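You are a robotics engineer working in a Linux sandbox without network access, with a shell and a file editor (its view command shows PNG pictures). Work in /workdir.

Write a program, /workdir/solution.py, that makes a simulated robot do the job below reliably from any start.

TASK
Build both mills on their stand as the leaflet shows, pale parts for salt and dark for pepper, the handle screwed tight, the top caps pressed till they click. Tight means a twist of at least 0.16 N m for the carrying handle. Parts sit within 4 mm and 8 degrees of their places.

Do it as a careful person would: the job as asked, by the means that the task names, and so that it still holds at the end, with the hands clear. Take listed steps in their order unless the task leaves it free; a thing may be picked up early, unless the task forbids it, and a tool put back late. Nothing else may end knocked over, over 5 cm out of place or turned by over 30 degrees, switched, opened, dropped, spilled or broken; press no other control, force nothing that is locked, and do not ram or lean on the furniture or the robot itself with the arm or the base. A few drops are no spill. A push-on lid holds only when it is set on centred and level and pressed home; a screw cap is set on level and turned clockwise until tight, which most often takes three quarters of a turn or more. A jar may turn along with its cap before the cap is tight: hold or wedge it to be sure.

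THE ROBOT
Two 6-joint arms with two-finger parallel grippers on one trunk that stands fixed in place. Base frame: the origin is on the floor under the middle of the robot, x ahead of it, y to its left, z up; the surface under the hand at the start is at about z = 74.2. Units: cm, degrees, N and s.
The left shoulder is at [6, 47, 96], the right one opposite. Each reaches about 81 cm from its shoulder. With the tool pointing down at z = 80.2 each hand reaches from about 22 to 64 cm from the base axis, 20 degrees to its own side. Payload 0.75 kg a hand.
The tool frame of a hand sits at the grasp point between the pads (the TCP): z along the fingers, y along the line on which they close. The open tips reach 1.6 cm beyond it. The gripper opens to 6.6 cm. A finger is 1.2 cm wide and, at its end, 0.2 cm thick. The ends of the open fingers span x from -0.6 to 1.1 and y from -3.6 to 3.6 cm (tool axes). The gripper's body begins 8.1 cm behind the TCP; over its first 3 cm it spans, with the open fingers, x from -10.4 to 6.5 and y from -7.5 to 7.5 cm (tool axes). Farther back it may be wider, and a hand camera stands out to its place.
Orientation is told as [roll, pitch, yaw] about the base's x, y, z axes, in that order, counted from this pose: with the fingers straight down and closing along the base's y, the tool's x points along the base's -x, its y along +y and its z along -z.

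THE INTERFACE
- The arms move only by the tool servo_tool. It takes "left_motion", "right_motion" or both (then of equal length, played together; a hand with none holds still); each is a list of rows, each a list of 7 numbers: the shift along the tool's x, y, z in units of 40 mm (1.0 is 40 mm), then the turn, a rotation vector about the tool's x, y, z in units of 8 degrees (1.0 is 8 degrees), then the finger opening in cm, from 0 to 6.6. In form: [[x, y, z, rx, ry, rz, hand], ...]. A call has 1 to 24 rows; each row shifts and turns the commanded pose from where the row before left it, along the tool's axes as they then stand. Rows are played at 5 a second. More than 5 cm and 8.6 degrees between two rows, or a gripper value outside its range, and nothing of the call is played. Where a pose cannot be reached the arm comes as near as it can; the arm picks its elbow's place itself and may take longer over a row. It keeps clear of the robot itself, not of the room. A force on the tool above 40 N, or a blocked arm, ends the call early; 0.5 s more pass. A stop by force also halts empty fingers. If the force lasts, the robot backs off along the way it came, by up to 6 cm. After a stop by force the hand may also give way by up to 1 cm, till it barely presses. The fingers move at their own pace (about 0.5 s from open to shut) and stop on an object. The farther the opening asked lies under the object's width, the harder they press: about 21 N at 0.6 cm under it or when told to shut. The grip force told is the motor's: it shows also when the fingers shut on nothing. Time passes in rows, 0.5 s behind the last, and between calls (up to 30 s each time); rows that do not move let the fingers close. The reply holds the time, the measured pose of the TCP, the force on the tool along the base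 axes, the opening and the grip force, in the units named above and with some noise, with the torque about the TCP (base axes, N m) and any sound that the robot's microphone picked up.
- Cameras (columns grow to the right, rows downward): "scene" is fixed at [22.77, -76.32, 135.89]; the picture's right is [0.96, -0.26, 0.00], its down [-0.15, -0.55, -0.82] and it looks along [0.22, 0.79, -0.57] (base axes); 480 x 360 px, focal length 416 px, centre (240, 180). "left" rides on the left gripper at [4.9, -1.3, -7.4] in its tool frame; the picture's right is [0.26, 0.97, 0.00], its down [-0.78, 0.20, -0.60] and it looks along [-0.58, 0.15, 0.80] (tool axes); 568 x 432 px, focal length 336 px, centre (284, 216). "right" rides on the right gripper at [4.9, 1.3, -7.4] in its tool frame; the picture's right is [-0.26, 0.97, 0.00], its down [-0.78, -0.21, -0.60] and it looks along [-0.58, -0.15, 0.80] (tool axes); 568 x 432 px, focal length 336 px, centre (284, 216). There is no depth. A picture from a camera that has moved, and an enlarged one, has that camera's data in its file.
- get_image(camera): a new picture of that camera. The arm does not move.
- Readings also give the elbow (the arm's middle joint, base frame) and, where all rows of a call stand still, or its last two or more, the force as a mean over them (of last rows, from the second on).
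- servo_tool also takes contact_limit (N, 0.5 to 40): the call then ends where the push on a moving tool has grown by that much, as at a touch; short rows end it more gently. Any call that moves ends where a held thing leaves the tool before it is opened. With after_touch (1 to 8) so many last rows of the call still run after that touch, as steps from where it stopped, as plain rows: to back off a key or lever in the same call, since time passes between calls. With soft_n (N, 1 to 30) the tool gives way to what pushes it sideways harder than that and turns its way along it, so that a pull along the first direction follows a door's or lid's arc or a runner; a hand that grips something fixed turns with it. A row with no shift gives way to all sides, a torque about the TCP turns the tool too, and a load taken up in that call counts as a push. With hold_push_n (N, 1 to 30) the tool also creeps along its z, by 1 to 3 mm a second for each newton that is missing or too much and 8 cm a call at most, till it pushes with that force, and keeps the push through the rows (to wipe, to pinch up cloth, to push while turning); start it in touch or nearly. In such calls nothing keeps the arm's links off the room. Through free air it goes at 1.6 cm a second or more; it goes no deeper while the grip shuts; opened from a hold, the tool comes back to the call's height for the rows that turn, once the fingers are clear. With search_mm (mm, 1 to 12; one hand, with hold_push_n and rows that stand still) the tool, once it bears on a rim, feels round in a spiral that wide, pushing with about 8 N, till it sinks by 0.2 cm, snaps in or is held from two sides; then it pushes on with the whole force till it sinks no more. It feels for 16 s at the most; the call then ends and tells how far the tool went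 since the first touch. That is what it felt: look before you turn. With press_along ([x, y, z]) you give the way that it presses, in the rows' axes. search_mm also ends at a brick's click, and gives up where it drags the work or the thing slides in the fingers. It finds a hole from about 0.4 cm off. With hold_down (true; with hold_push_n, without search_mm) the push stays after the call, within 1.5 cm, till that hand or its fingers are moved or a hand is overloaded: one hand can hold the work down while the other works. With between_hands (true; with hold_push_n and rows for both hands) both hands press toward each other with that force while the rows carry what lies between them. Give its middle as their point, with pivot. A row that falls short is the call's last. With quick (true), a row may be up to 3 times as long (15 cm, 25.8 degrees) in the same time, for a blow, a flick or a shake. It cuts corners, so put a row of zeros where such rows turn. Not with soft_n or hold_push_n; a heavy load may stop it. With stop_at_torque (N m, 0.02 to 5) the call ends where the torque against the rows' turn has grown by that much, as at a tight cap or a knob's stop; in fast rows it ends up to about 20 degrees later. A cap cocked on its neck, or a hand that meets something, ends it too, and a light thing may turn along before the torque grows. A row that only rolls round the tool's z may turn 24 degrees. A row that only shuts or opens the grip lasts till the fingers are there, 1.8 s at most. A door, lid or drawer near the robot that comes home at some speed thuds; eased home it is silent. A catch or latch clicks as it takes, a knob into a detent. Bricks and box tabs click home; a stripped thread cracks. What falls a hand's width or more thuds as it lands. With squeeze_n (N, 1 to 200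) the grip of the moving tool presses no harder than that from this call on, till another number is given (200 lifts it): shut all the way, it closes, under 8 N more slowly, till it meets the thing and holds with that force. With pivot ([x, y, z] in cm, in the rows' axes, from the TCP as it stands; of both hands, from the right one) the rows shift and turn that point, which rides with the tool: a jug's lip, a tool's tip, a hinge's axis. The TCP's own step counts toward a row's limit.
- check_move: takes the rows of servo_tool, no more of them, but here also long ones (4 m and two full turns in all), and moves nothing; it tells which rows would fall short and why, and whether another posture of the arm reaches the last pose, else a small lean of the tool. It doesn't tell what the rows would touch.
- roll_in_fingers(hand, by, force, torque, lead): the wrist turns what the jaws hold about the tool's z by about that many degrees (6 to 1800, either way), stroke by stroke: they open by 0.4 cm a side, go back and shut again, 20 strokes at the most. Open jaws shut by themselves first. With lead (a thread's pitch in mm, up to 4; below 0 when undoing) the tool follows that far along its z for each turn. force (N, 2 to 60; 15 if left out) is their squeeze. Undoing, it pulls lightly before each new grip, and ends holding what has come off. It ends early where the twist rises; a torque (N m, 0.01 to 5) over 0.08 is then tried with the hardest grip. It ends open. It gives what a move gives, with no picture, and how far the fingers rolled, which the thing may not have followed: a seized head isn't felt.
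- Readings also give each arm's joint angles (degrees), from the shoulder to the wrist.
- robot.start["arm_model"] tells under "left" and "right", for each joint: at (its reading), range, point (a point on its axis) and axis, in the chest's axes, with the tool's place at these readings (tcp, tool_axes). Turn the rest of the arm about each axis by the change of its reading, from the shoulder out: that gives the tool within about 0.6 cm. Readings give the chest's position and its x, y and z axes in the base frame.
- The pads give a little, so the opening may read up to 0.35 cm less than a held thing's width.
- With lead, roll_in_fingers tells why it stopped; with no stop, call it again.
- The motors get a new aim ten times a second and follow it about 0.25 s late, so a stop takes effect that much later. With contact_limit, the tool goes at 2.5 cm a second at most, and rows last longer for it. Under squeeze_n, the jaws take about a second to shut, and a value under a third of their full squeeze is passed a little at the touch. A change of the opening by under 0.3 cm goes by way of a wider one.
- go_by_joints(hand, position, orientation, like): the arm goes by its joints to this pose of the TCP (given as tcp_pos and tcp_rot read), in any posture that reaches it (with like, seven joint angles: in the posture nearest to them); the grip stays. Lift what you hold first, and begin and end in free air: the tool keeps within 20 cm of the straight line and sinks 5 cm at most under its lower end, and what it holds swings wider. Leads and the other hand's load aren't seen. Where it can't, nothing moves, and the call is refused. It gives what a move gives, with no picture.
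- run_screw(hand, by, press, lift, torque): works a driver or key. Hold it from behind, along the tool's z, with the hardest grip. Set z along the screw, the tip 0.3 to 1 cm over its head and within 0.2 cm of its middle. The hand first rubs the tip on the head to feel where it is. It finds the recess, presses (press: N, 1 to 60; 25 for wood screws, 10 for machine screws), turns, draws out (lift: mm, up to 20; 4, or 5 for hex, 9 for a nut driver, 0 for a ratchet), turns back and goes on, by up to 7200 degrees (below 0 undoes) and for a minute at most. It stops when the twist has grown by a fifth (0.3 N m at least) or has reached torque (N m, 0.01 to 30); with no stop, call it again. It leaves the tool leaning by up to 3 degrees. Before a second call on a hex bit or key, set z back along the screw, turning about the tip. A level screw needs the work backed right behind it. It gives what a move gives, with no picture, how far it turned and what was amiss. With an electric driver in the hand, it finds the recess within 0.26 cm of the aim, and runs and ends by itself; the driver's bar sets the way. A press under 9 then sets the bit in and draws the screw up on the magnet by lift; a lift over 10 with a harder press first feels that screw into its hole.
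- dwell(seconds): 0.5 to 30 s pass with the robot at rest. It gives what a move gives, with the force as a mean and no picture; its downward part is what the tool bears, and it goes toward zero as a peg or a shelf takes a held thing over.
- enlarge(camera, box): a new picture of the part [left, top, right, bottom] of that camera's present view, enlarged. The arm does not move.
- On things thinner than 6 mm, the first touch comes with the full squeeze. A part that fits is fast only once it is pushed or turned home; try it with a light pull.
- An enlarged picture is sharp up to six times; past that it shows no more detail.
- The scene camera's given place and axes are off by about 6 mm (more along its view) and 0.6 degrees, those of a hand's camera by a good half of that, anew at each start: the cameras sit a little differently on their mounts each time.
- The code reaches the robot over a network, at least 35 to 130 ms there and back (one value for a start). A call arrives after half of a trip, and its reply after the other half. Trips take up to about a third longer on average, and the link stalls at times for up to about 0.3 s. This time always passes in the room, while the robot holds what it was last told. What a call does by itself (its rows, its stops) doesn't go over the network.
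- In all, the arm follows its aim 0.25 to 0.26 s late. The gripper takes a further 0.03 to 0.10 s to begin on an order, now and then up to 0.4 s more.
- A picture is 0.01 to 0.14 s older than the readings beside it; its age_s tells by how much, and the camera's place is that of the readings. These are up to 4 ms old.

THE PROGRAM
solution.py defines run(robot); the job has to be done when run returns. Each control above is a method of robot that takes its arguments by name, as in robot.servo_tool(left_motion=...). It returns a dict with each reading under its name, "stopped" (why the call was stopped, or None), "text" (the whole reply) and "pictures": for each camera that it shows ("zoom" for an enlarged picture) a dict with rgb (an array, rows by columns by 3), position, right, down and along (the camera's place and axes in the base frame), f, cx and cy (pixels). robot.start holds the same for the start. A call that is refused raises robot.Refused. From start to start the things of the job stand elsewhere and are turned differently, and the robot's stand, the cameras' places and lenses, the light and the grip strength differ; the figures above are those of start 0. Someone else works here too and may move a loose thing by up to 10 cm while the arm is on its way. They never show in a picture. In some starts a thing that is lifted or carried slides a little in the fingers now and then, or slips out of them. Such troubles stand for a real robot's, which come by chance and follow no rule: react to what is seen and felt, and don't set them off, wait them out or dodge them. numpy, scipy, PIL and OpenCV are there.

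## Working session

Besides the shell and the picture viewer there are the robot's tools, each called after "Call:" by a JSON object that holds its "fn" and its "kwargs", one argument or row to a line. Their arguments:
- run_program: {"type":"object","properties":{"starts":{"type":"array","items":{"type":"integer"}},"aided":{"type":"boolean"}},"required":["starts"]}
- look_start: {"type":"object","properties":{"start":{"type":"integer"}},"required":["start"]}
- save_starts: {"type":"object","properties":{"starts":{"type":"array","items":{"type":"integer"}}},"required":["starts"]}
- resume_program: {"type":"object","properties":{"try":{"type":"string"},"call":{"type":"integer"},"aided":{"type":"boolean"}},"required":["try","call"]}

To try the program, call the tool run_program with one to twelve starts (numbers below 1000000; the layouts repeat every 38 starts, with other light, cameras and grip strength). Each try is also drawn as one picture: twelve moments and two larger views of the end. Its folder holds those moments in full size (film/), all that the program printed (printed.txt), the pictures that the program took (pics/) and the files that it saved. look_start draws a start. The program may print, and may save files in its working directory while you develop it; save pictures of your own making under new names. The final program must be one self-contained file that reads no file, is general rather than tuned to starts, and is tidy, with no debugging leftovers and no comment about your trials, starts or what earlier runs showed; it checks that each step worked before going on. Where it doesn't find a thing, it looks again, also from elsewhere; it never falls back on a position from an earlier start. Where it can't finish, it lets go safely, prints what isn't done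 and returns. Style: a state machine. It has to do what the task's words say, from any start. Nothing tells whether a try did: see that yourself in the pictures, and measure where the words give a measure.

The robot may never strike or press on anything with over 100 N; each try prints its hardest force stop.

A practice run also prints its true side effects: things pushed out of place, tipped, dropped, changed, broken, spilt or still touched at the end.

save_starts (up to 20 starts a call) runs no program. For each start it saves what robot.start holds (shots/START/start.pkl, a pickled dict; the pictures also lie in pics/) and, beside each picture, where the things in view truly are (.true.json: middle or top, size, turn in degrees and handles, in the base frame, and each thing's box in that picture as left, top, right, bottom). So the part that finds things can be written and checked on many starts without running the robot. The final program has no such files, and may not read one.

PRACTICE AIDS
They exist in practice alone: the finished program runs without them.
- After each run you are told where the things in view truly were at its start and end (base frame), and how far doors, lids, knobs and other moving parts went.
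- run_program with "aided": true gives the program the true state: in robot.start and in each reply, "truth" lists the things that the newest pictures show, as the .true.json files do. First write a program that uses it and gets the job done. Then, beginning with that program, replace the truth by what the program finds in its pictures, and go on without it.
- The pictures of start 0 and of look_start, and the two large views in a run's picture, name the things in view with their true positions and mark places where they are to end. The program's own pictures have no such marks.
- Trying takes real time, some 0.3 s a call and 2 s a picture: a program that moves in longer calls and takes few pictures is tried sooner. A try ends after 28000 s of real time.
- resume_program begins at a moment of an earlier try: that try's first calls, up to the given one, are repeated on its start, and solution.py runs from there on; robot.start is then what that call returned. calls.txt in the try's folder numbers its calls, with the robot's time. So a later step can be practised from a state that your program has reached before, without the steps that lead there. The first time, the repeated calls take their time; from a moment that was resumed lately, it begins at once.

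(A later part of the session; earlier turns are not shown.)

View /workdir/runs/029_start14/film.png

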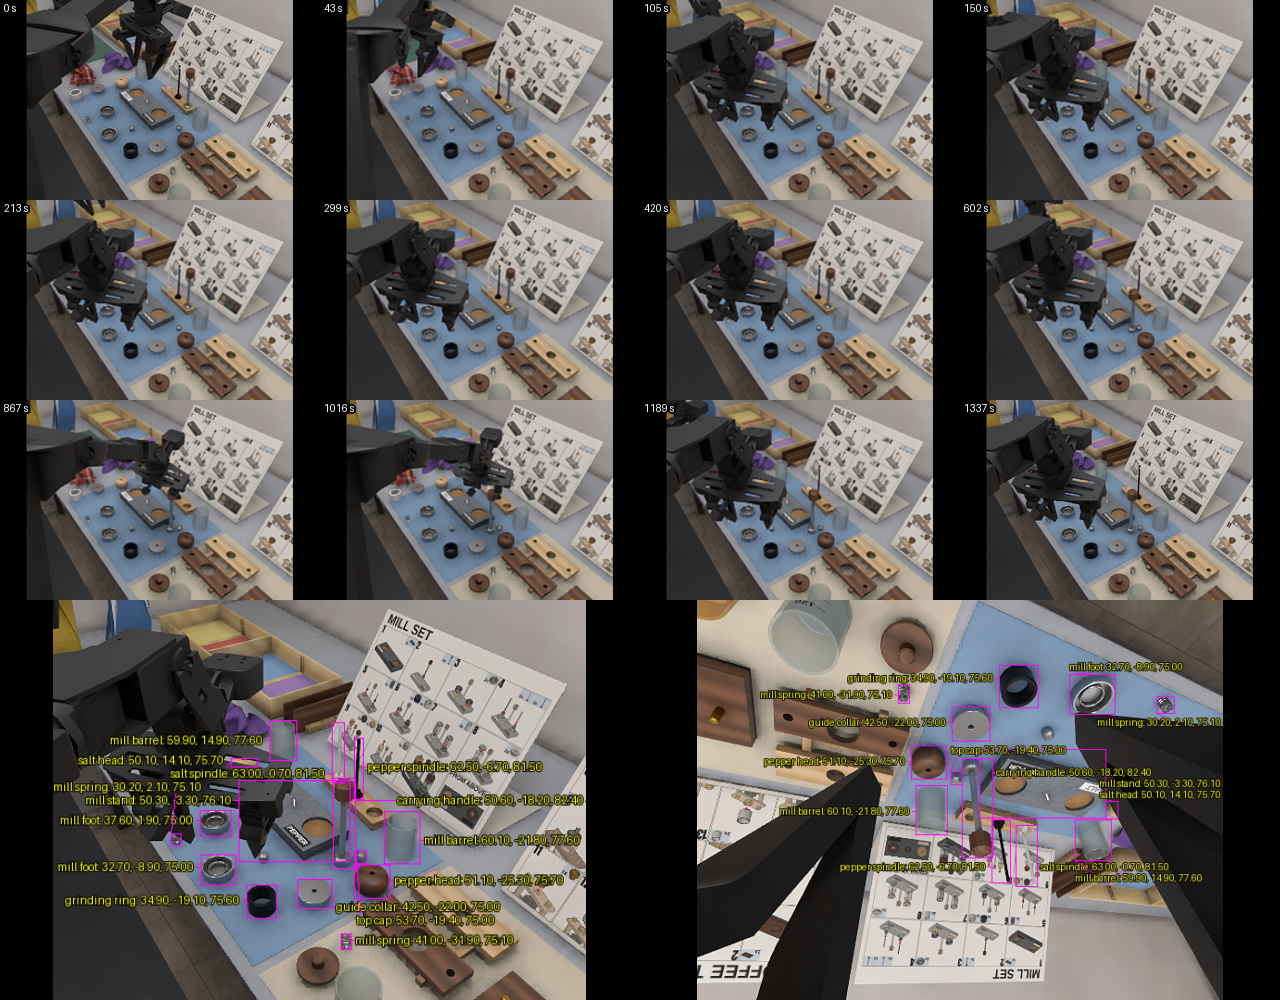

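```bash
cd /workdir && wc -l src/* && cat src/a_base.py src/b_shapes.py
```

```text
   73 src/a_base.py
  183 src/b_shapes.py
  335 src/c_vision.py
   67 src/d_kin.py
  308 src/e_arm.py
  150 src/f_plan.py
  106 src/g_find.py
  208 src/h_kit.py
  132 src/i_survey.py
  457 src/j_job.py
 2019 total
from collections import Counter, namedtuple
from copy import copy
from itertools import product

import cv2
import numpy as np
from scipy.spatial.distance import cdist
from scipy.spatial.transform import Rotation

UP = np.array([0.0, 0.0, 1.0])
TABLE = 74.15

norm = np.linalg.norm


class Trouble(Exception):
    """A step did not go as it should."""


def unit(v):
    return v / np.maximum(norm(v, axis=-1, keepdims=True), 1e-9)


def turn(rotvec):
    return cv2.Rodrigues(np.asarray(rotvec, float))[0]


def rotvec(R):
    return Rotation.from_matrix(R).as_rotvec()


def turn_z(degrees):
    return turn(UP * np.radians(degrees))


def swing(a, b):
    """The shortest rotation vector that takes direction a to direction b."""
    axis = np.cross(a, b)
    return unit(axis) * np.arctan2(norm(axis), a @ b)


class Pose:
    """A rigid placement: rotation matrix R and origin p."""

    def __init__(self, p=(0, 0, 0), R=None):
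        self.p = np.array(p, float)
        self.R = np.eye(3) if R is None else np.array(R, float)

    def __matmul__(self, other):
        return Pose(self.p + self.R @ other.p, self.R @ other.R)

    def inv(self):
        return Pose(-self.R.T @ self.p, self.R.T)

    def out(self, points):
        return np.asarray(points, float) @ self.R.T + self.p

    def into(self, points):
        return (np.asarray(points, float) - self.p) @ self.R

    def moved(self, step):
        """Shifted by step[:3] and turned about its origin by step[3:], in outer axes."""
        return Pose(self.p + step[:3], turn(step[3:]) @ self.R if len(step) > 3 else self.R)

    def minus(self, other):
        return np.r_[self.p - other.p, rotvec(self.R @ other.R.T)]

    def towards(self, other, share):
        return self.moved(other.minus(self) * share)

    @property
    def axis(self):
        return self.R[:, 2]


# --------------------------------------------------------------------------------------
# Shapes of the kit's parts, in cm
# --------------------------------------------------------------------------------------

class Lathe:
    """A turned surface. Its profile (radius, height, is it a sharp edge) has the solid on its left."""

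    def __init__(self, profile, at=(0, 0, 0), opaque=True):
        profile = np.array(profile, float)
        self.r, self.z, self.sharp = profile[:, 0], profile[:, 1], profile[:, 2] > 0
        self.at, self.opaque = np.array(at, float), opaque
        self.normal = unit(np.c_[np.diff(self.z), -np.diff(self.r)])

    def edges(self, eye, step):
        """Points and tangents of the creases and outlines that face the eye."""
        eye = eye - self.at
        far, bearing = np.hypot(eye[0], eye[1]), np.arctan2(eye[1], eye[0])
        points, tangents = [], []
        for i, (r, z) in enumerate(zip(self.r, self.z)):
            if r < 0.05:
                continue
            count = int(np.clip(2 * np.pi * r / step, 10, 72))
            a = (np.arange(count) + 0.5) * 2 * np.pi / count
            sides = self.normal[max(i - 1, 0):i + 1]
            facing = sides[:, :1] * (far * np.cos(a) - r) + sides[:, 1:] * (eye[2] - z) > 0
            keep = facing.any(0) & (self.sharp[i] | ~facing.all(0))
            if not self.opaque and self.sharp[i]:
                keep[:] = True
            a = a[keep] + bearing
            points.append(np.c_[r * np.cos(a), r * np.sin(a), np.full(len(a), z)])
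            tangents.append(np.c_[-np.sin(a), np.cos(a), np.zeros(len(a))])
        for i, (nr, nz) in enumerate(self.normal):
            cosine = (self.r[i] - nz * (eye[2] - self.z[i]) / nr) / far if nr > 0.05 else 2
            if abs(cosine) >= 1:
                continue
            dr, dz = self.r[i + 1] - self.r[i], self.z[i + 1] - self.z[i]
            count = int(np.clip(round(np.hypot(dr, dz) / step), 0, 40))
            t = (np.arange(count) + 0.5) / max(count, 1)
            for a in (bearing + np.arccos(cosine), bearing - np.arccos(cosine)):
                r = self.r[i] + dr * t
                points.append(np.c_[r * np.cos(a), r * np.sin(a), self.z[i] + dz * t])
                tangents.append(np.tile([dr * np.cos(a), dr * np.sin(a), dz], (count, 1)))
        return np.vstack(points) + self.at, np.vstack(tangents)

    def hides(self, points, eye):
        if not self.opaque:
            return np.zeros(len(points), bool)
        p, d = points - self.at, unit(eye - points)
        reach = norm(eye - points, axis=1)[:, None]
        r0, z0 = self.r[:-1] - 0.02 * self.normal[:, 0], self.z[:-1] - 0.02 * self.normal[:, 1]
        dr, dz = np.diff(self.r), np.diff(self.z)
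        dz = np.where(np.abs(dz) < 1e-3, 1e-3, dz)
        slope = dr / dz
        r_here, r_rate = r0 + slope * (p[:, 2:] - z0), slope * d[:, 2:]
        a = (d[:, :2] ** 2).sum(1)[:, None] - r_rate ** 2 + 1e-12
        b = (d[:, :2] * p[:, :2]).sum(1)[:, None] - r_here * r_rate
        c = (p[:, :2] ** 2).sum(1)[:, None] - r_here ** 2
        root = b * b - a * c
        hit = np.zeros(root.shape, bool)
        for sign in (-1, 1):
            t = (-b + sign * np.sqrt(np.maximum(root, 0))) / a
            share = (p[:, 2:] + t * d[:, 2:] - z0) / dz
            hit |= (root > 0) & (t > 0.12) & (t < reach) & (share > 0) & (share < 1)
        return hit.any(1)


class Block:
    """A box with round pockets (x, y, radius) in its top."""

    def __init__(self, low, high, pockets=()):
        self.low, self.high, self.pockets = np.array(low, float), np.array(high, float), pockets

    def edges(self, eye, step):
        points, tangents = [np.zeros((0, 3))], [np.zeros((0, 3))]
        ends = np.array([self.low, self.high])
        facing = np.array([eye < self.low, eye > self.high])
        for k in range(3):
            i, j = (k + 1) % 3, (k + 2) % 3
            count = int(min((self.high[k] - self.low[k]) / step, 40))
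            for a, b in np.ndindex(2, 2):
                on_floor = (i == 2 and a == 0) or (j == 2 and b == 0)
                if count and (facing[a, i] or facing[b, j]) and not on_floor:
                    line = np.empty((count, 3))
                    line[:, i], line[:, j] = ends[a, i], ends[b, j]
                    line[:, k] = np.linspace(self.low[k], self.high[k], count + 2)[1:-1]
                    points.append(line)
                    tangents.append(np.tile(np.eye(3)[k], (count, 1)))
        return np.vstack(points), np.vstack(tangents)

    def hides(self, points, eye):
        d = eye - points + 1e-9
        t0, t1 = (self.low + 0.04 - points) / d, (self.high - 0.04 - points) / d
        enter, leave = np.minimum(t0, t1).max(1), np.maximum(t0, t1).min(1)
        hit = (enter < leave) & (leave > 0) & (enter < 1) & (self.high[2] - self.low[2] > 0.1)
        at_top = points + d * (self.high[2] - points[:, 2:]) / d[:, 2:]
        for x, y, radius in self.pockets:
            hit &= np.hypot(at_top[:, 0] - x, at_top[:, 1] - y) > radius + 0.02
        return hit


class Wires:
    """Straight edges that hide nothing."""

    def __init__(self, ends):
        self.ends = np.array(ends, float)

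    def edges(self, eye, step):
        lines = [np.linspace(a, b, int(norm(b - a) / step) + 3)[1:-1] for a, b in self.ends]
        return np.vstack(lines), np.vstack([np.tile(line[-1] - line[0], (len(line), 1)) for line in lines])

    def hides(self, points, eye):
        return np.zeros(len(points), bool)


class Shape:
    """What a thing looks like (pieces) and the room it takes (bulk: radius, from, to, and for slabs half x, half y)."""

    def __init__(self, pieces, bulk, clarity=1.0):
        self.pieces, self.bulk, self.clarity = pieces, np.array([(*b, 0, 0)[:5] for b in bulk], float), clarity
        self.radius, self.height = (self.bulk[:, 0] + norm(self.bulk[:, 3:], axis=1)).max(), self.bulk[:, 2].max()

    def distance(self, points):
        radius, bottom, top = self.bulk[:, :3].T
        out = norm(np.maximum(np.abs(points[:, None, :2]) - self.bulk[:, 3:], 0), axis=2) - radius
        over = np.maximum(bottom - points[:, 2:], points[:, 2:] - top)
        return (np.hypot(np.maximum(out, 0), np.maximum(over, 0)) + np.minimum(np.maximum(out, over), 0)).min(1)

    def width_at(self, height):
        return 2 * max(radius for radius, bottom, top in self.bulk[:, :3] if bottom <= height <= top)

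    def spheres(self):
        return np.array([(0, 0, z, radius) for radius, bottom, top in self.bulk[:, :3]
                         for z in np.linspace(bottom, top, int((top - bottom) / max(radius, 1)) + 3)[1:-1]])

    def edges(self, eye, step):
        found = [piece.edges(eye, step) for piece in self.pieces]
        return np.vstack([f[0] for f in found]), np.vstack([f[1] for f in found])

    def hides(self, points, eye):
        return np.any([piece.hides(points, eye) for piece in self.pieces], axis=0)


def turned(profile, bulk, opaque=True):
    return Shape([Lathe(profile, opaque=opaque)], bulk, 1.0 if opaque else 0.75)


def pocketed(length, width, top, floor, pockets):
    return [Block((-length / 2, -width / 2, 0), (length / 2, width / 2, top), pockets)] + [
        Lathe([(r + 1, top, 0), (r, top, 1), (r, floor, 1), (0, floor, 0)], (x, y, 0), False) for x, y, r in pockets]


STAND_TOP, SEAT_FLOOR, SEAT_X, SEAT_Y = 2.4, 1.65, 7.5, 0.85
RACK_TOP, RACK_FLOOR, RACK_PITCH = 1.8, 0.6, 6.0

SHAPES = {
    "foot": turned([(0, 0, 0), (2.5, 0, 0), (2.6, 0.15, 0), (2.6, 1.8, 1), (2.42, 1.8, 1), (2.3, 1.68, 1), (2.3, 0.4, 0),
                    (1.6, 0.4, 0), (1.6, 1.3, 1), (1.48, 1.3, 0), (1.4, 1.2, 1), (1.4, 0.4, 0), (0, 0.4, 0)], [(2.6, 0, 1.8)]),
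    "spindle": turned([(0, 0, 0), (1.3, 0, 0), (1.3, 1.0, 0), (0.78, 2.4, 1), (0.3, 2.4, 0), (0.3, 13.45, 0),
                       (0.18, 13.6, 0), (0, 13.6, 0)], [(1.3, 0, 2.4), (0.3, 2.4, 13.6)]),
    "spring": turned([(0.55, 0, 0), (0.68, 0, 0), (0.68, 1.96, 1), (0.55, 1.96, 1), (0.55, 0, 0)], [(0.7, 0, 2.0)]),
    "ring": turned([(1.75, 0, 0), (2.2, 0, 0), (2.2, 2.65, 1), (2.05, 2.8, 0), (1.75, 2.8, 1), (1.75, 0, 0)],
                   [(2.2, 0, 2.8)]),
    "barrel": turned([(2.35, 0, 1), (2.6, 0, 1), (2.6, 7.0, 1), (2.35, 7.0, 1), (2.35, 0, 0)], [(2.6, 0, 7.0)], False),
    "collar": turned([(0.4, 0, 0), (2.2, 0, 0), (2.2, 0.6, 0), (2.6, 0.6, 0), (2.6, 1.58, 1), (0.4, 1.6, 1), (0.4, 0, 0)],
                     [(2.6, 0, 1.6)]),
    "head": turned([(0.4, 0, 0), (2.3, 0, 0), (2.6, 0.5, 0), (2.7, 1.2, 0), (2.7, 1.9, 0), (2.4, 2.7, 0), (1.8, 3.2, 0),
                    (0.4, 3.2, 1), (0.4, 0, 0)], [(2.7, 0, 3.2)]),
    "cap": turned([(0, 0, 0), (0.85, 0, 0), (0.85, 1.3, 1), (0.5, 1.7, 1), (0, 1.7, 0)], [(0.85, 0, 1.7)]),
    "handle": turned([(0, 0, 0), (1.4, 0, 0), (1.4, 1.5, 1), (1.1, 1.8, 1), (0.45, 1.8, 0), (0.45, 13.5, 0), (1.1, 13.5, 0),
                      (1.5, 13.9, 0), (1.5, 16.1, 1), (1.1, 16.5, 0), (0, 16.5, 0)],
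                     [(1.4, 0, 1.8), (0.45, 1.8, 13.5), (1.5, 13.5, 16.5)]),
    "stand": Shape(pocketed(22.4, 9.5, STAND_TOP, SEAT_FLOOR, [(x, SEAT_Y, 2.73) for x in (-SEAT_X, SEAT_X)])
                   + [Block((x - 3.05, -4.25, STAND_TOP), (x + 3.05, -2.45, STAND_TOP + 0.03)) for x in (-SEAT_X, SEAT_X)]
                   + [Lathe([(0.4, STAND_TOP, 0), (0.4, 3.8, 0), (0.28, 4.0, 1), (0, 4.0, 0)], at=(0, SEAT_Y, 0))],
                   [(0.3, 0, STAND_TOP, 10.9, 4.45), (1.25, STAND_TOP, 4.0)]),
    "rack": Shape(pocketed(17.0, 4.4, RACK_TOP, RACK_FLOOR, [(k * RACK_PITCH, 0, 1.45) for k in (-1, 0, 1)]),
                  [(0.3, 0, RACK_TOP, 8.2, 1.9)]),
    "open fingers": Shape([Wires([np.array(line) * [1, side, 1] for side in (-1, 1) for line in (
        [(0.84, 3.54, 1.6), (1.49, 4.81, -1.5)], [(-0.14, 3.3, 1.6), (-1.56, 3.68, -2.5)],
        [(0.95, 3.3, 1.6), (-0.1, 3.3, 1.6)])])], [(5.0, 0, 1.0)]),
}
```

```bash
cd /workdir && cat src/c_vision.py
```

```text
# --------------------------------------------------------------------------------------
# Fitting shapes and cameras to the edges in pictures
# --------------------------------------------------------------------------------------

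class Frame:
    """A pose that is known relative to a parent frame."""

    def __init__(self, local=Pose(), parent=None):
        self.local, self.parent = local, parent

    @property
    def pose(self):
        return self.parent.pose @ self.local if self.parent else self.local

    def lineage(self):
        return [self] + (self.parent.lineage() if self.parent else [])

    def twists(self):
        """How each of the six numbers of `local` moves space: shift at the origin, and spin."""
        axes = (self.parent.pose.R if self.parent else np.eye(3)).T
        return np.block([[axes, 0 * axes], [np.cross(self.pose.p, axes), axes]]).T


class Thing(Frame):
    def __init__(self, kind, local, parent=None, shade=0.0):
        super().__init__(local, parent)
        self.kind, self.shape, self.shade = kind, SHAPES[kind], shade

    @property
    def middle(self):
        return self.pose.out(UP * self.shape.height / 2)

    @property
    def top(self):
        return self.pose.out(UP * self.shape.height)

    @property
    def tilt(self):
        return np.degrees(np.arccos(np.clip(self.pose.axis[2], -1, 1)))

    def distance(self, points):
        return self.shape.distance(self.pose.into(points))

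    def spheres(self, pose=None):
        spheres = self.shape.spheres()
        return np.c_[(pose or self.pose).out(spheres[:, :3]), spheres[:, 3]]


class Picture:
    """An image and the frame of its camera; `blind` marks where the robot is in the way."""

    def __init__(self, data, camera, readings=None):
        self.readings = readings
        self.rgb, self.f = np.asarray(data["rgb"], np.uint8), float(data["f"])
        self.centre = np.array([data["cx"], data["cy"]]) - 0.5
        self.camera, self.pose = camera, camera.pose
        self.size = np.array(self.rgb.shape[1::-1])
        self.blind = np.zeros(self.rgb.shape[:2], np.uint8)
        self.tone = cv2.GaussianBlur(np.log(self.rgb.astype(np.float32) + 30), (0, 0), 0.8)
        self.ridges = {}

    def cover(self, corners, margin):
        """Mark the image of a convex body as blind."""
        q = self.pose.into(corners + margin * np.sign(corners - corners.mean(0)))
        near, far = q[q[:, 2] <= 0.5], q[q[:, 2] > 0.5]
        if len(far):
            share = (far[:, None, 2:] - 0.5) / (far[:, None, 2:] - near[:, 2:])
            q = np.vstack([far, (far[:, None] + share * (near - far[:, None])).reshape(-1, 3)])
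            uv = np.clip(self.centre + self.f * q[:, :2] / q[:, 2:], -30000, 30000)
            cv2.fillConvexPoly(self.blind, cv2.convexHull(np.round(uv).astype(np.int32)), 1)

    def project(self, points):
        q = self.pose.into(points)
        return self.centre + self.f * q[..., :2] / np.maximum(q[..., 2:], 0.1), q[..., 2]

    def ray(self, pixels):
        q = (np.asarray(pixels, float) - self.centre) / self.f
        return unit(np.concatenate([q, np.ones(q.shape[:-1] + (1,))], -1) @ self.pose.R.T)

    def shows(self, points, margin=3):
        uv, depth = self.project(points)
        inside = (depth > 1) & (uv > margin).all(-1) & (uv < self.size - 1 - margin).all(-1)
        ij = np.clip(np.round(uv), 0, self.size - 1).astype(int)
        return inside & (self.blind[ij[..., 1], ij[..., 0]] == 0)

    def sample(self, image, uv):
        uv = np.asarray(uv, np.float32)
        return cv2.remap(image, uv[..., 0], uv[..., 1], cv2.INTER_LINEAR, borderMode=cv2.BORDER_REPLICATE)

    def ridge_maps(self, blur):
        """For eight directions, how much more edge (per cent) there is at each pixel than round about."""
        if blur not in self.ridges:
            gx, gy = (cv2.Sobel(self.tone, cv2.CV_32F, *order, scale=1 / 8) for order in ((1, 0), (0, 1)))
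            xx, xy, yy = (gx * gx).mean(2), (gx * gy).mean(2), (gy * gy).mean(2)
            strength, angle = np.sqrt(xx + yy), 0.5 * np.arctan2(2 * xy, xx - yy)
            grid = np.dstack(np.meshgrid(np.arange(self.size[0]), np.arange(self.size[1])))
            across = np.dstack([np.cos(angle), np.sin(angle)])
            crest = np.maximum(self.sample(strength, grid + across), self.sample(strength, grid - across)) <= strength
            strength = crest * (self.blind == 0) * strength ** 2 / (strength ** 2 + EDGE ** 2)
            maps = []
            for k in range(8):
                lines = (strength * np.cos(angle - k * np.pi / 8) ** 16).astype(np.float32)
                near = np.minimum(cv2.GaussianBlur(lines, (0, 0), blur) * 2.5 * blur, 1)
                maps.append(near - cv2.blur(near, (int(6 * blur) * 2 + 1,) * 2))
            self.ridges[blur] = np.round(100 * np.array(maps)).astype(np.int8)
        return self.ridges[blur]


EDGE = 0.016


class Outline:
    """The edges of one thing that a picture should show."""

    def __init__(self, picture, thing, others=(), spacing=5.0, whole=False):
        self.picture, self.thing = picture, thing
        eye, pose = picture.pose.p, thing.pose
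        step = max(spacing * norm(thing.middle - eye) / picture.f, 0.06)
        local, tangents = thing.shape.edges(pose.into(eye), step)
        points = pose.out(local)
        seen = picture.shows(points) | whole
        for other in [thing] + [other for other in others if other is not thing]:
            if seen.any() and in_line(eye, thing, other):
                place = other.pose
                seen[seen] = ~other.shape.hides(place.into(points[seen]), place.into(eye))
        self.points, tangents = points[seen], unit(tangents[seen]) @ pose.R.T
        self.uv, self.depth = picture.project(self.points)
        self.slack = np.hypot(0.6, 0.015 * picture.f / self.depth)
        self.along = unit(picture.project(self.points + 0.01 * tangents)[0] - self.uv)
        self.across = self.along[:, ::-1] * [1, -1]

    def __len__(self):
        return len(self.points)

    def peaks(self, reach):
        """Offsets (pixels) and weights of the picture's edges across each point."""
        t = np.arange(-reach - 2, reach + 3)
        line = self.uv[:, None] + t[None, :, None] * self.across[:, None]
        tone = sum(self.picture.sample(self.picture.tone, line + k * self.along[:, None]) for k in (-1.5, 0, 1.5)) / 3
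        slope = np.sqrt(((tone[:, 2:] - tone[:, :-2]) ** 2).mean(2)) / 2
        left, mid, right = slope[:, :-2], slope[:, 1:-1], slope[:, 2:]
        weight = np.where((mid > left) & (mid >= right), mid ** 2 / (mid ** 2 + EDGE ** 2), 0)
        weight *= self.picture.sample(self.picture.blind, line[:, 2:-2]) == 0
        offset = t[2:-2] + np.clip(0.5 * (right - left) / np.maximum(2 * mid - left - right, 1e-9), -0.5, 0.5)
        return offset, weight * (0.5 + 0.5 * mid / (mid.max(1, keepdims=True) + 1e-9))

    def pull(self):
        """How far each point goes across its edge (pixels) per cm that it moves."""
        pose = self.picture.pose
        q = pose.into(self.points)
        slope = np.c_[self.across, -(self.across * q[:, :2]).sum(1) / q[:, 2]] * self.picture.f / q[:, 2:]
        return slope @ pose.R.T

    def support(self):
        """The share of the points that lie on an edge of the picture."""
        if not len(self):
            return 0.0
        offset, weight = self.peaks(4)
        hits = (weight * np.exp(-0.5 * (offset / (1.6 * self.slack[:, None])) ** 2)).max(1)
        return float(hits.mean()) / self.thing.shape.clarity


def support(pictures, things, others=(), unseen=0.0):
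    """The same share for several things and pictures; `unseen` if they show hardly anything of them."""
    outlines = [Outline(picture, thing, others) for picture in pictures for thing in things]
    weights = np.array([len(outline) / (len(outline) + 40) for outline in outlines])
    return float(weights @ [outline.support() for outline in outlines] / weights.sum()) if weights.sum() > 0.25 else unseen


def in_line(eye, thing, other):
    a, b = thing.middle - eye, other.middle - eye
    size_a, size_b = (np.hypot(t.shape.radius, t.shape.height / 2) for t in (thing, other))
    if norm(a) < size_a or norm(b) < size_b:
        return True
    return unit(a) @ unit(b) > np.cos(np.arcsin(size_a / norm(a)) + np.arcsin(size_b / norm(b)))


def direction_bins(across):
    return np.round(np.arctan2(across[:, 1], across[:, 0]) * 8 / np.pi).astype(int) % 8


def shift_scores(picture, uv, across, reach, blur, weights=None):
    """The edge evidence for the points when all are shifted alike, by up to `reach` pixels."""
    maps = picture.ridge_maps(blur)
    weights = np.ones(len(uv)) if weights is None else weights
    scores = np.zeros((2 * reach + 1, 2 * reach + 1), np.float32)
    width, height = picture.size
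    for (u, v), k, w in zip(np.round(uv).astype(int).tolist(), direction_bins(across), weights):
        u0, u1, v0, v1 = max(u - reach, 0), min(u + reach + 1, width), max(v - reach, 0), min(v + reach + 1, height)
        if u0 < u1 and v0 < v1:
            scores[v0 - v + reach:v1 - v + reach, u0 - u + reach:u1 - u + reach] += w * maps[k, v0:v1, u0:u1]
    return scores / max(100 * weights.sum(), 1e-9)


def deviations(xy, z, tilt, yaw):
    """A covariance from standard deviations in cm and degrees."""
    return np.diag(np.r_[xy, xy, z, np.radians([tilt, tilt, yaw])] ** 2)


class Belief:
    """One Gaussian over all uncertain frames: joint offsets, cameras and things."""

    def __init__(self):
        self.span, self.P = {}, np.zeros((0, 0))

    def loosen(self, frame, covariance, keep=1.0):
        """Add doubt about a frame; with keep=0, forget what was known of it."""
        if frame not in self.span:
            self.span[frame] = slice(len(self.P), len(self.P) + 6)
            self.P = np.pad(self.P, (0, 6))
        span = self.span[frame]
        self.P[span] *= keep
        self.P[:, span] *= keep
        self.P[span, span] += covariance

    def forget(self, frame):
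        gone = self.span.pop(frame)
        self.P = np.delete(np.delete(self.P, gone, 0), gone, 1)
        self.span = {other: slice(6 * k, 6 * k + 6) for k, other in enumerate(self.span)}

    def saved(self):
        return {frame: frame.local for frame in self.span}, self.P.copy()

    def restore(self, saved):
        for frame, local in saved[0].items():
            frame.local = local
        self.P[:len(saved[1]), :len(saved[1])] = saved[1]

    def links(self, frame, other):
        """The state's columns that move `frame` relative to `other`, and their twists."""
        mine, theirs = frame.lineage(), other.lineage() if other else []
        chain = [(f, 1) for f in mine if f not in theirs] + [(f, -1) for f in theirs if f not in mine]
        chain = [(f, sign) for f, sign in chain if f in self.span]
        columns = np.array([i for f, _ in chain for i in range(self.span[f].start, self.span[f].stop)], int)
        return columns, np.hstack([np.zeros((6, 0))] + [sign * f.twists() for f, sign in chain])

    def spread(self, frame, other, point):
        """The covariance of a point of `frame`, as seen from `other`."""
        columns, twists = self.links(frame, other)
        moves = twists[:3] + np.cross(twists[3:].T, point).T
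        return moves @ self.P[np.ix_(columns, columns)] @ moves.T

    def blur(self, outline, frame, other):
        """By how many pixels an outline may be off through the doubt between two frames."""
        spread = self.spread(frame, other, outline.points.mean(0))
        axes = outline.picture.pose.R[:, :2]
        return np.sqrt(np.linalg.eigvalsh(axes.T @ spread @ axes)[-1] + 1e-9) * outline.picture.f / outline.depth.mean()

    def fit(self, pictures, things, coarse=()):
        """Update the belief so that the things' outlines lie on the pictures' edges."""
        start, gone = self.saved()[0], np.zeros(len(self.P))
        for stage in (self.seek_together, self.seek_singly, *coarse, 3.0, 1.7, 1.0):
            views = []
            for picture in pictures:
                picture.pose = picture.camera.pose
                outlines = (Outline(picture, thing, things) for thing in things)
                views.append([outline for outline in outlines if len(outline) > 5])
            outlines = sum(views, [])
            if not outlines:
                return
            if callable(stage):
                shifts = [shift for view in views if view for shift in stage(view)]
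                if not any(shift.any() for shift in shifts):
                    continue
                edges, widths = [(shift[:, None], np.ones((len(shift), 1))) for shift in shifts], [100.0]
            else:
                edges = [o.peaks(int(min(3 * stage * o.slack.max() + 2, 60))) for o in outlines]
                widths = stage * np.geomspace(1.2, 0.7, 5)
            gone, normal = self.solve(outlines, edges, widths, gone)
            for frame, span in self.span.items():
                frame.local = start[frame].moved(gone[span])
        self.P -= self.P @ np.linalg.solve(np.eye(len(gone)) + normal @ self.P, normal @ self.P)
        self.P = (self.P + self.P.T) / 2
        for picture in pictures:
            picture.pose = picture.camera.pose

    def solve(self, outlines, edges, widths, gone):
        """The most likely state, each outline point being drawn softly to the edges near it."""
        rows = []
        for outline in outlines:
            columns, twists = self.links(outline.thing, outline.picture.camera)
            pull = outline.pull()
            rows.append((columns, np.c_[pull, np.cross(outline.points, pull)] @ twists))
        total = gone
        for width in widths:
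            normal, right = np.zeros_like(self.P), np.zeros(len(gone))
            for outline, (offset, weight), (columns, jacobian) in zip(outlines, edges, rows):
                miss = offset - (jacobian @ (total - gone)[columns])[:, None]
                near = weight * np.exp(-0.5 * (miss / (width * 1.5 * outline.slack[:, None])) ** 2)
                found = near.sum(1)
                aim = (near * offset).sum(1) / (found + 1e-12) + jacobian @ gone[columns]
                w = found / (found + 0.25) / (outline.slack ** 2 * np.clip(width, 1, 3) * (1 + len(found) / 25))
                normal[np.ix_(columns, columns)] += jacobian.T @ (jacobian * w[:, None])
                right[columns] += jacobian.T @ (w * aim)
            total = self.P @ np.linalg.solve(np.eye(len(gone)) + normal @ self.P, right)
        return total, normal

    def seek_together(self, outlines):
        """Offsets across the outlines from shifting and rolling those of the standing things alike."""
        picture = outlines[0].picture
        loose = [o for o in outlines if o.thing.parent not in picture.camera.lineage()] or outlines
        blur = np.median([self.blur(o, o.thing, picture.camera) for o in loose])
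        if blur < 2.5:
            return [np.zeros(len(o)) for o in outlines]
        uv, across = np.vstack([o.uv for o in loose]), np.vstack([o.across for o in loose])
        weights = np.concatenate([np.full(len(o), (len(o) + 25) ** -0.5) for o in loose])
        middle, every = uv.mean(0), len(uv) // 500 + 1
        step = 2.5 / norm(uv - middle, axis=1).mean()
        count = int(min(1.5 * blur / picture.f, 0.12) / step)
        tries = []
        for roll in np.arange(-count, count + 1) * step:
            spin = turn(UP * roll)[:2, :2]
            rolled = middle + (uv - middle) @ spin
            tries.append((*best_shift(picture, rolled[::every], across[::every], blur, weights[::every]), spin))
        _, shift, spin = max(tries, key=lambda t: t[0])
        return [((middle + (o.uv - middle) @ spin + shift - o.uv) * o.across).sum(1) * (o in loose) for o in outlines]

    def seek_singly(self, outlines):
        """Offsets across the outlines from shifting each doubtful thing by itself."""
        offsets = []
        for o in outlines:
            blur = min(self.blur(o, o.thing, other) for other in (o.thing.parent, o.picture.camera))
            offsets.append(o.across @ (best_shift(o.picture, o.uv, o.across, blur)[1] if blur > 2.5 else np.zeros(2)))
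        return offsets


def best_shift(picture, uv, across, blur, weights=None):
    """The score and the size of the shift that puts points on edges, if `blur` pixels are to be expected."""
    reach = int(min(3 * blur + 2, 110))
    steps = np.arange(-reach, reach + 1)
    scores = shift_scores(picture, uv, across, reach, 2.0, weights) - 0.008 * (steps[:, None] ** 2 + steps ** 2) / blur ** 2
    v, u = np.unravel_index(scores.argmax(), scores.shape)
    return scores[v, u], steps[[u, v]].astype(float)
```

```bash
cd /workdir && cat src/g_find.py src/h_kit.py
```

```text
# --------------------------------------------------------------------------------------
# Finding things on the table
# --------------------------------------------------------------------------------------

Find = namedtuple("Find", "score thing")
WORK_AREA = np.array([[20.0, -44.0], [74.0, 44.0]])
STAND_AREA = np.array([[36.0, -18.0], [60.0, 18.0]])
RACKED = ("spindle", "handle")


def evidence(pictures, thing, shifts, blur, others=(), spacing=7.0):
    """For each level shift of a thing, the edge evidence along its outlines."""
    total, views = np.zeros(len(shifts)), np.zeros(len(shifts))
    for picture in pictures:
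        if not picture.shows(thing.middle + shifts[::7]).any():
            continue
        outline = Outline(picture, thing, others, spacing, whole=True)
        if len(outline) < 4:
            continue
        every = len(outline) // 90 + 1
        q = picture.pose.into(outline.points[::every]).astype(np.float32)[:, None] + (shifts @ picture.pose.R).astype(np.float32)
        u, v = (np.round(q[..., k] / np.maximum(q[..., 2], 1) * picture.f + picture.centre[k]).astype(np.int32) for k in (0, 1))
        seen = (u >= 0) & (u < picture.size[0]) & (v >= 0) & (v < picture.size[1])
        u, v = u * seen, v * seen
        seen &= picture.blind[v, u] == 0
        weight = len(outline) / (len(outline) + 12)
        total += weight * (picture.ridge_maps(blur)[direction_bins(outline.across[::every])[:, None], v, u] * seen).mean(0, np.float32)
        views += weight * seen.mean(0)
    return total / 100 / (views + 1)


def lattice(reach, pitch):
    steps = np.arange(-reach + pitch / 2, reach, pitch)
    return np.array([(x, y, 0) for x in steps for y in steps])


def pinpoint(pictures, kind, pose, others):
    """The best place for a thing close to a given pose."""
    shifts = lattice(0.35, 0.07)
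    scores = evidence(pictures, Thing(kind, pose), shifts, 1.0, others, 4.0)
    return Find(scores.max(), Thing(kind, pose.moved(shifts[scores.argmax()])))


def is_alike(pose, other):
    return norm(pose.minus(other) * [1, 1, 1, 8, 8, 8]) < 1.0


def is_within(thing, area):
    return (area[0] < thing.middle[:2]).all() and (thing.middle[:2] < area[1]).all()


def search(pictures, kind, resting, area, others=(), count=6):
    """The likeliest places in an area for a thing that rests in one of the given ways, best first."""
    tiles = np.ceil((area[1] - area[0]) / 12).astype(int)
    centres = [np.r_[area.mean(0) + 12 * (np.array(ij) - (tiles - 1) / 2), 0] for ij in np.ndindex(*tiles)]
    coarse, peaks = lattice(6, 0.3), []
    for pose, centre in product(resting, centres):
        scores = evidence(pictures, Thing(kind, pose.moved(centre)), coarse, 2.0)
        for _ in range(3):
            best = scores.argmax()
            peaks.append((scores[best], pose.moved(centre + coarse[best])))
            scores[norm(coarse - coarse[best], axis=1) < 1.5] = -1
    finds = []
    for _, pose in sorted(peaks, key=lambda peak: -peak[0]):
        if len(finds) < count and not any(is_alike(pose, find.thing.pose) for find in finds):
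            finds.append(pinpoint(pictures, kind, pose, others))
    return sorted(finds, key=lambda find: -find.score)


def around(point, reach):
    return point[:2] + np.array([[-reach], [reach]])


def standing(heights=(0.0,), headings=(0,)):
    return [Pose(UP * (TABLE + height), turn_z(heading)) for height in heights for heading in headings]


def lying(kind):
    """The ways in which a part may lie on its side."""
    shape = SHAPES[kind]
    near, far = shape.width_at(0) / 2, shape.width_at(shape.height) / 2
    droop = np.arctan2(near - far, shape.height)
    return [Pose(UP * (TABLE + near), turn_z(heading) @ turn_y(np.pi / 2 + droop))
            for heading in np.arange(0, 360, np.clip(60 / shape.height, 4, 15))]


def has_room(thing, things):
    """Whether a thing could be there without running into the others."""
    spheres = thing.spheres()
    solid = [other for other in things if not (other.kind == "rack" and thing.kind in RACKED)]
    return all((other.distance(spheres[:, :3]) > np.maximum(spheres[:, 3] - 0.7, spheres[:, 3] / 2)).all() for other in solid)


def shade(pictures, thing):
    """How pale a thing's near side looks."""
    radius, bottom, top = thing.shape.bulk[-1, :3]
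    axis = thing.pose.out(np.linspace(bottom, top, 9)[3:-1, None] * UP)
    samples = []
    for picture in pictures:
        points = axis + 0.9 * radius * unit((picture.pose.p - axis) * [1, 1, 0])
        points = points[picture.shows(points)]
        if len(points):
            samples += list(picture.sample(picture.tone, picture.project(points)[0][None])[0].mean(1))
    return np.median(samples) if samples else 0.0


# --------------------------------------------------------------------------------------
# The kit: what goes where, and how it is best taken there
# --------------------------------------------------------------------------------------

Handling = namedtuple("Handling", "seat contact heights depth gates")
Gate = namedtuple("Gate", "kind height play")
Step = namedtuple("Step", "kind mill")
Goal = namedtuple("Goal", "point rise near step")
Plan = namedtuple("Plan", "cost part goal arm grip facing")

# seat: the part's base above the stand's underside; contact, heights, depth: where the fingers take it;
# gates: the narrow places that its base passes on the way down.
ROD_TIP = SHAPES["spindle"].height
HANDLING = {
    "handle": Handling(STAND_TOP, PAD, (15.0,), 0.0, [Gate("stand", 4.0, 0.1)]),
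    "foot": Handling(SEAT_FLOOR, FINGERTIP, (0.9,), 0.1, [Gate("stand", STAND_TOP, 0.1)]),
    "spindle": Handling(2.05, FINGERTIP, (10.0, 7.0), 0.4, [Gate("foot", 1.3, 0.1)]),
    "spring": Handling(4.4, FINGERTIP, (0.4, 0.8), 0.1, [Gate("spindle", ROD_TIP, 0.1)]),
    "ring": Handling(2.05, FINGERTIP, (1.5,), 0.1, [Gate("spindle", ROD_TIP, 0.5), Gate("foot", 1.8, 0.1)]),
    "barrel": Handling(3.45, FINGERTIP, (4.2,), 0.3, [Gate("spindle", ROD_TIP, 0.5), Gate("ring", 2.8, 0.1)]),
    "collar": Handling(9.85, FINGERTIP, (0.65,), 0.1, [Gate("spindle", ROD_TIP, 0.1), Gate("barrel", 7.0, 0.1)]),
    "head": Handling(11.45, FINGERTIP, (0.6,), 0.2, [Gate("spindle", ROD_TIP, 0.1)]),
    "cap": Handling(14.65, FINGERTIP, (0.4,), 0.1, [Gate("spindle", ROD_TIP, 0.1)]),
}
MILLS = {"salt": -SEAT_X, "pepper": SEAT_X, None: 0.0}
STEPS = [Step("handle", None)] + [Step(kind, mill) for kind in list(HANDLING)[1:] for mill in ("salt", "pepper")]
PALE_OR_DARK = ("spindle", "ring", "head")
EASY = 5.0


def grip_width(kind):
    return SHAPES[kind].width_at(HANDLING[kind].heights[0] + 0.3)


def opening_for(kind):
    return min(grip_width(kind) + 2.2, OPEN)


def grip_for(part, lean, height):
    """How the fingers take a part; if it lies, they reach as far round it as the table lets them."""
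    if part.tilt > 45:
        return hold(lean, FINGERNAIL, height, min(part.pose.out(UP * height)[2] - TABLE - 0.3, 1.2))
    return hold(lean, HANDLING[part.kind].contact, height, HANDLING[part.kind].depth)


def lift_for(part):
    return 3.2 + 1.5 * (part.pose.p[2] > TABLE + 0.3)


class Kit:
    """Where the stand, the rack and the parts are, and which steps are left."""

    def __init__(self):
        self.stand, self.racks, self.loose, self.built = Thing("stand", Pose()), [], [], {}
        self.todo, self.surroundings = list(STEPS), Surroundings()

    @property
    def things(self):
        return [self.stand, *self.racks, *self.built.values(), *self.loose]

    def mill(self, step):
        return [self.stand] + [thing for done, thing in self.built.items() if done.mill == step.mill]

    def seat(self, step):
        return self.stand.pose.out([MILLS[step.mill], SEAT_Y, HANDLING[step.kind].seat])

    def guide(self, step, gate):
        return self.stand if gate.kind == "stand" else self.built[Step(gate.kind, step.mill)]

    def gate_point(self, step, gate):
        axis = [MILLS[step.mill], SEAT_Y] if gate.kind == "stand" else [0, 0]
        return self.guide(step, gate).pose.out([*axis, gate.height])

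    def seat_goal(self, step):
        first = self.gate_point(step, HANDLING[step.kind].gates[0])
        return Goal(self.seat(step), first[2] + 1.5 - self.seat(step)[2], self.mill(step), step)

    def is_seated(self, part, step):
        off = part.pose.p - self.seat(step)
        return norm(off[:2]) < 0.6 and -0.45 < off[2] < 0.3 and part.tilt < 6

    def is_threaded(self, part, step):
        """Whether a part is past the first narrow place on the way to its seat."""
        off = part.pose.p - self.gate_point(step, HANDLING[step.kind].gates[0])
        return part.kind == step.kind and norm(off[:2]) < 2.0 and off[2] < -0.28 and part.tilt < 35

    def part_for(self, step):
        parts = [thing for thing in self.loose if thing.kind == step.kind]
        needed = sum(other.kind == step.kind for other in self.todo) if step.kind in PALE_OR_DARK else 1
        threaded = [part for part in parts if self.is_threaded(part, step)]
        if threaded or len(parts) < needed:
            return threaded[0] if threaded else None
        if step.kind in PALE_OR_DARK:
            return (max if step.mill == "salt" else min)(parts, key=lambda part: part.shade)
        mirror = self.stand.pose.out([-MILLS[step.mill], SEAT_Y, 0])
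        return min(parts, key=lambda part: norm((part.pose.p - self.seat(step))[:2]) - norm((part.pose.p - mirror)[:2]))

    def mount(self, part):
        self.loose.remove(part)
        self.built[self.todo.pop(0)] = part

    def without(self, part):
        kit = copy(self)
        kit.loose = [thing for thing in self.loose if thing is not part]
        return kit

    def after_step(self):
        """The kit as it will be after the next step."""
        step = self.todo[0]
        later = self.without(self.part_for(step))
        later.built, later.todo = {**self.built, step: Thing(step.kind, Pose(self.seat(step)))}, self.todo[1:]
        return later

    def obstacles(self, *ignored):
        return [thing for thing in self.things if thing not in ignored] + [self.surroundings]

    def taking(self, arm, part, grip):
        """The cost of picking a part up with a grip, and its frame turned to suit the arm."""
        def poses(frame):
            return [frame @ grip, backed(frame @ grip, 3), backed(frame @ grip, 6.5), lifted(frame @ grip, lift_for(part) + 0.5)]
        base = Pose(part.pose.p, turn(swing(UP, part.pose.axis) * (part.tilt > 4)))
        near = [part] + (self.mill(self.todo[0]) if self.is_threaded(part, self.todo[0]) else [])
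        return best_turn(arm, base, poses, self.obstacles(), near, opening_for(part.kind))

    def placing(self, arm, part, grip, goal):
        """The cost of setting it down at a goal, and its frame there."""
        def poses(frame):
            return [frame @ grip, lifted(frame @ grip, goal.rise / 2), lifted(frame @ grip, goal.rise + 0.5), backed(frame @ grip, 4)]
        if goal.step == STEPS[0]:
            low, high = sweep(arm, goal.point, grip, self.obstacles(part), opening_for(part.kind))
            return (110 - (high - low)) / 15 if high - low > 35 else np.inf, Pose(goal.point, turn_z((low + high) / 2))
        return best_turn(arm, Pose(goal.point), poses, self.obstacles(part), goal.near, opening_for(part.kind))

    def plan(self, arms, part, goals, enough=0.0):
        """The cheapest way to take a part to one of the goals, or the first that costs less than `enough`."""
        handling, best = HANDLING[part.kind], Plan(np.inf, part, None, None, None, None)
        for lean, height, arm in product(sorted(range(10, 86, 5), key=lambda a: abs(a - 35)), handling.heights, arms):
            grip = grip_for(part, lean, height)
            taking, frame = self.taking(arm, part, grip)
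            for goal in goals:
                across = arm.sign * (goal.point[1] - self.stand.pose.p[1]) < -3
                cost = taking + abs(lean - 35) / 100 + 1.5 * across + 0.3 * (height != handling.heights[0])
                cost += self.placing(arm, part, grip, goal)[0] if cost < best.cost else 0
                if cost < best.cost:
                    best = Plan(cost, part, goal, arm, grip, frame.R)
            if best.cost < enough:
                break
        return best

    def plan_step(self, arms, enough=0.0):
        return self.plan(arms, self.part_for(self.todo[0]), [self.seat_goal(self.todo[0])], enough)

    def free_spots(self, part, count=4):
        """Goals on bare table between the robot and the stand, the roomiest first."""
        middle = self.stand.pose.p
        near = self.surroundings.places[:, 0].min() + 1
        spots = np.array([(x, middle[1] + y, TABLE) for x in np.arange(near, middle[0] - 6) for y in np.arange(-18, 19)])
        room = np.min([thing.distance(spots + UP) for thing in self.obstacles(part)[:-1]], axis=0) - part.shape.radius
        worth, goals = np.minimum(room, 5) + np.minimum(middle[0] - spots[:, 0], 14) / 5, []
        while len(goals) < count and (worth * (room > 1.2)).max() > 0:
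            spot = spots[(worth * (room > 1.2)).argmax()]
            goals.append(Goal(spot, 3.0, [], None))
            worth[norm(spots - spot, axis=1) < 6] = 0
        return goals

    def in_the_way(self, arms, part, limit):
        """The parts round a part without which it could be mounted at a cost under the limit."""
        near = [other for other in self.loose if other is not part and norm(other.pose.p - part.pose.p) < 18]
        return [other for other in near if self.without(other).plan(arms, part, [self.seat_goal(self.todo[0])], limit).cost < limit]

    def outlook(self, arms):
        """The kit as it will be before each step to come, with the cost of that step."""
        kit = self
        while kit.todo:
            part = kit.part_for(kit.todo[0])
            yield kit, kit.plan_step(arms, EASY).cost if part and not kit.is_threaded(part, kit.todo[0]) else 0
            kit = kit.after_step()

    def errands(self, arms):
        """Parts that are best set aside to ease a hard step, each with the step before which to do so."""
        errands, kits = {}, []
        for kit, direct in self.outlook(arms):
            kits.append(kit)
            if direct > EASY:
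                part = kit.part_for(kit.todo[0])
                options = [(earlier.plan(arms, thing, earlier.free_spots(thing, 2), 1.0).cost - 0.05 * k + (thing is not part),
                            thing, earlier.todo[0])
                           for thing in [part] + kit.in_the_way(arms, part, EASY) for k, earlier in enumerate(kits)]
                cost, thing, step = min(options, key=lambda option: option[0])
                if cost < min(direct - 2, 3 * EASY):
                    errands.setdefault(thing, step)
        return errands

    def plan_aside(self, arms, part):
        """The way to set a part aside that most eases the steps to come; None if no way does."""
        def hardship(kit):
            return sum(np.clip(cost - EASY, 0, 5 * EASY) for _, cost in kit.outlook(arms))

        best = (hardship(self) - 0.5, None)
        for k, goal in enumerate(self.free_spots(part, 6)):
            plan, later = self.plan(arms, part, [goal], 1.0), self.without(part)
            later.loose.append(Thing(part.kind, Pose(goal.point), shade=part.shade))
            effort = max(plan.cost - EASY, 0) + 0.1 * (min(plan.cost, EASY) + k)
            if effort < best[0]:
                best = min(best, (effort + hardship(later), plan), key=lambda pair: pair[0])
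        return best[1]
```

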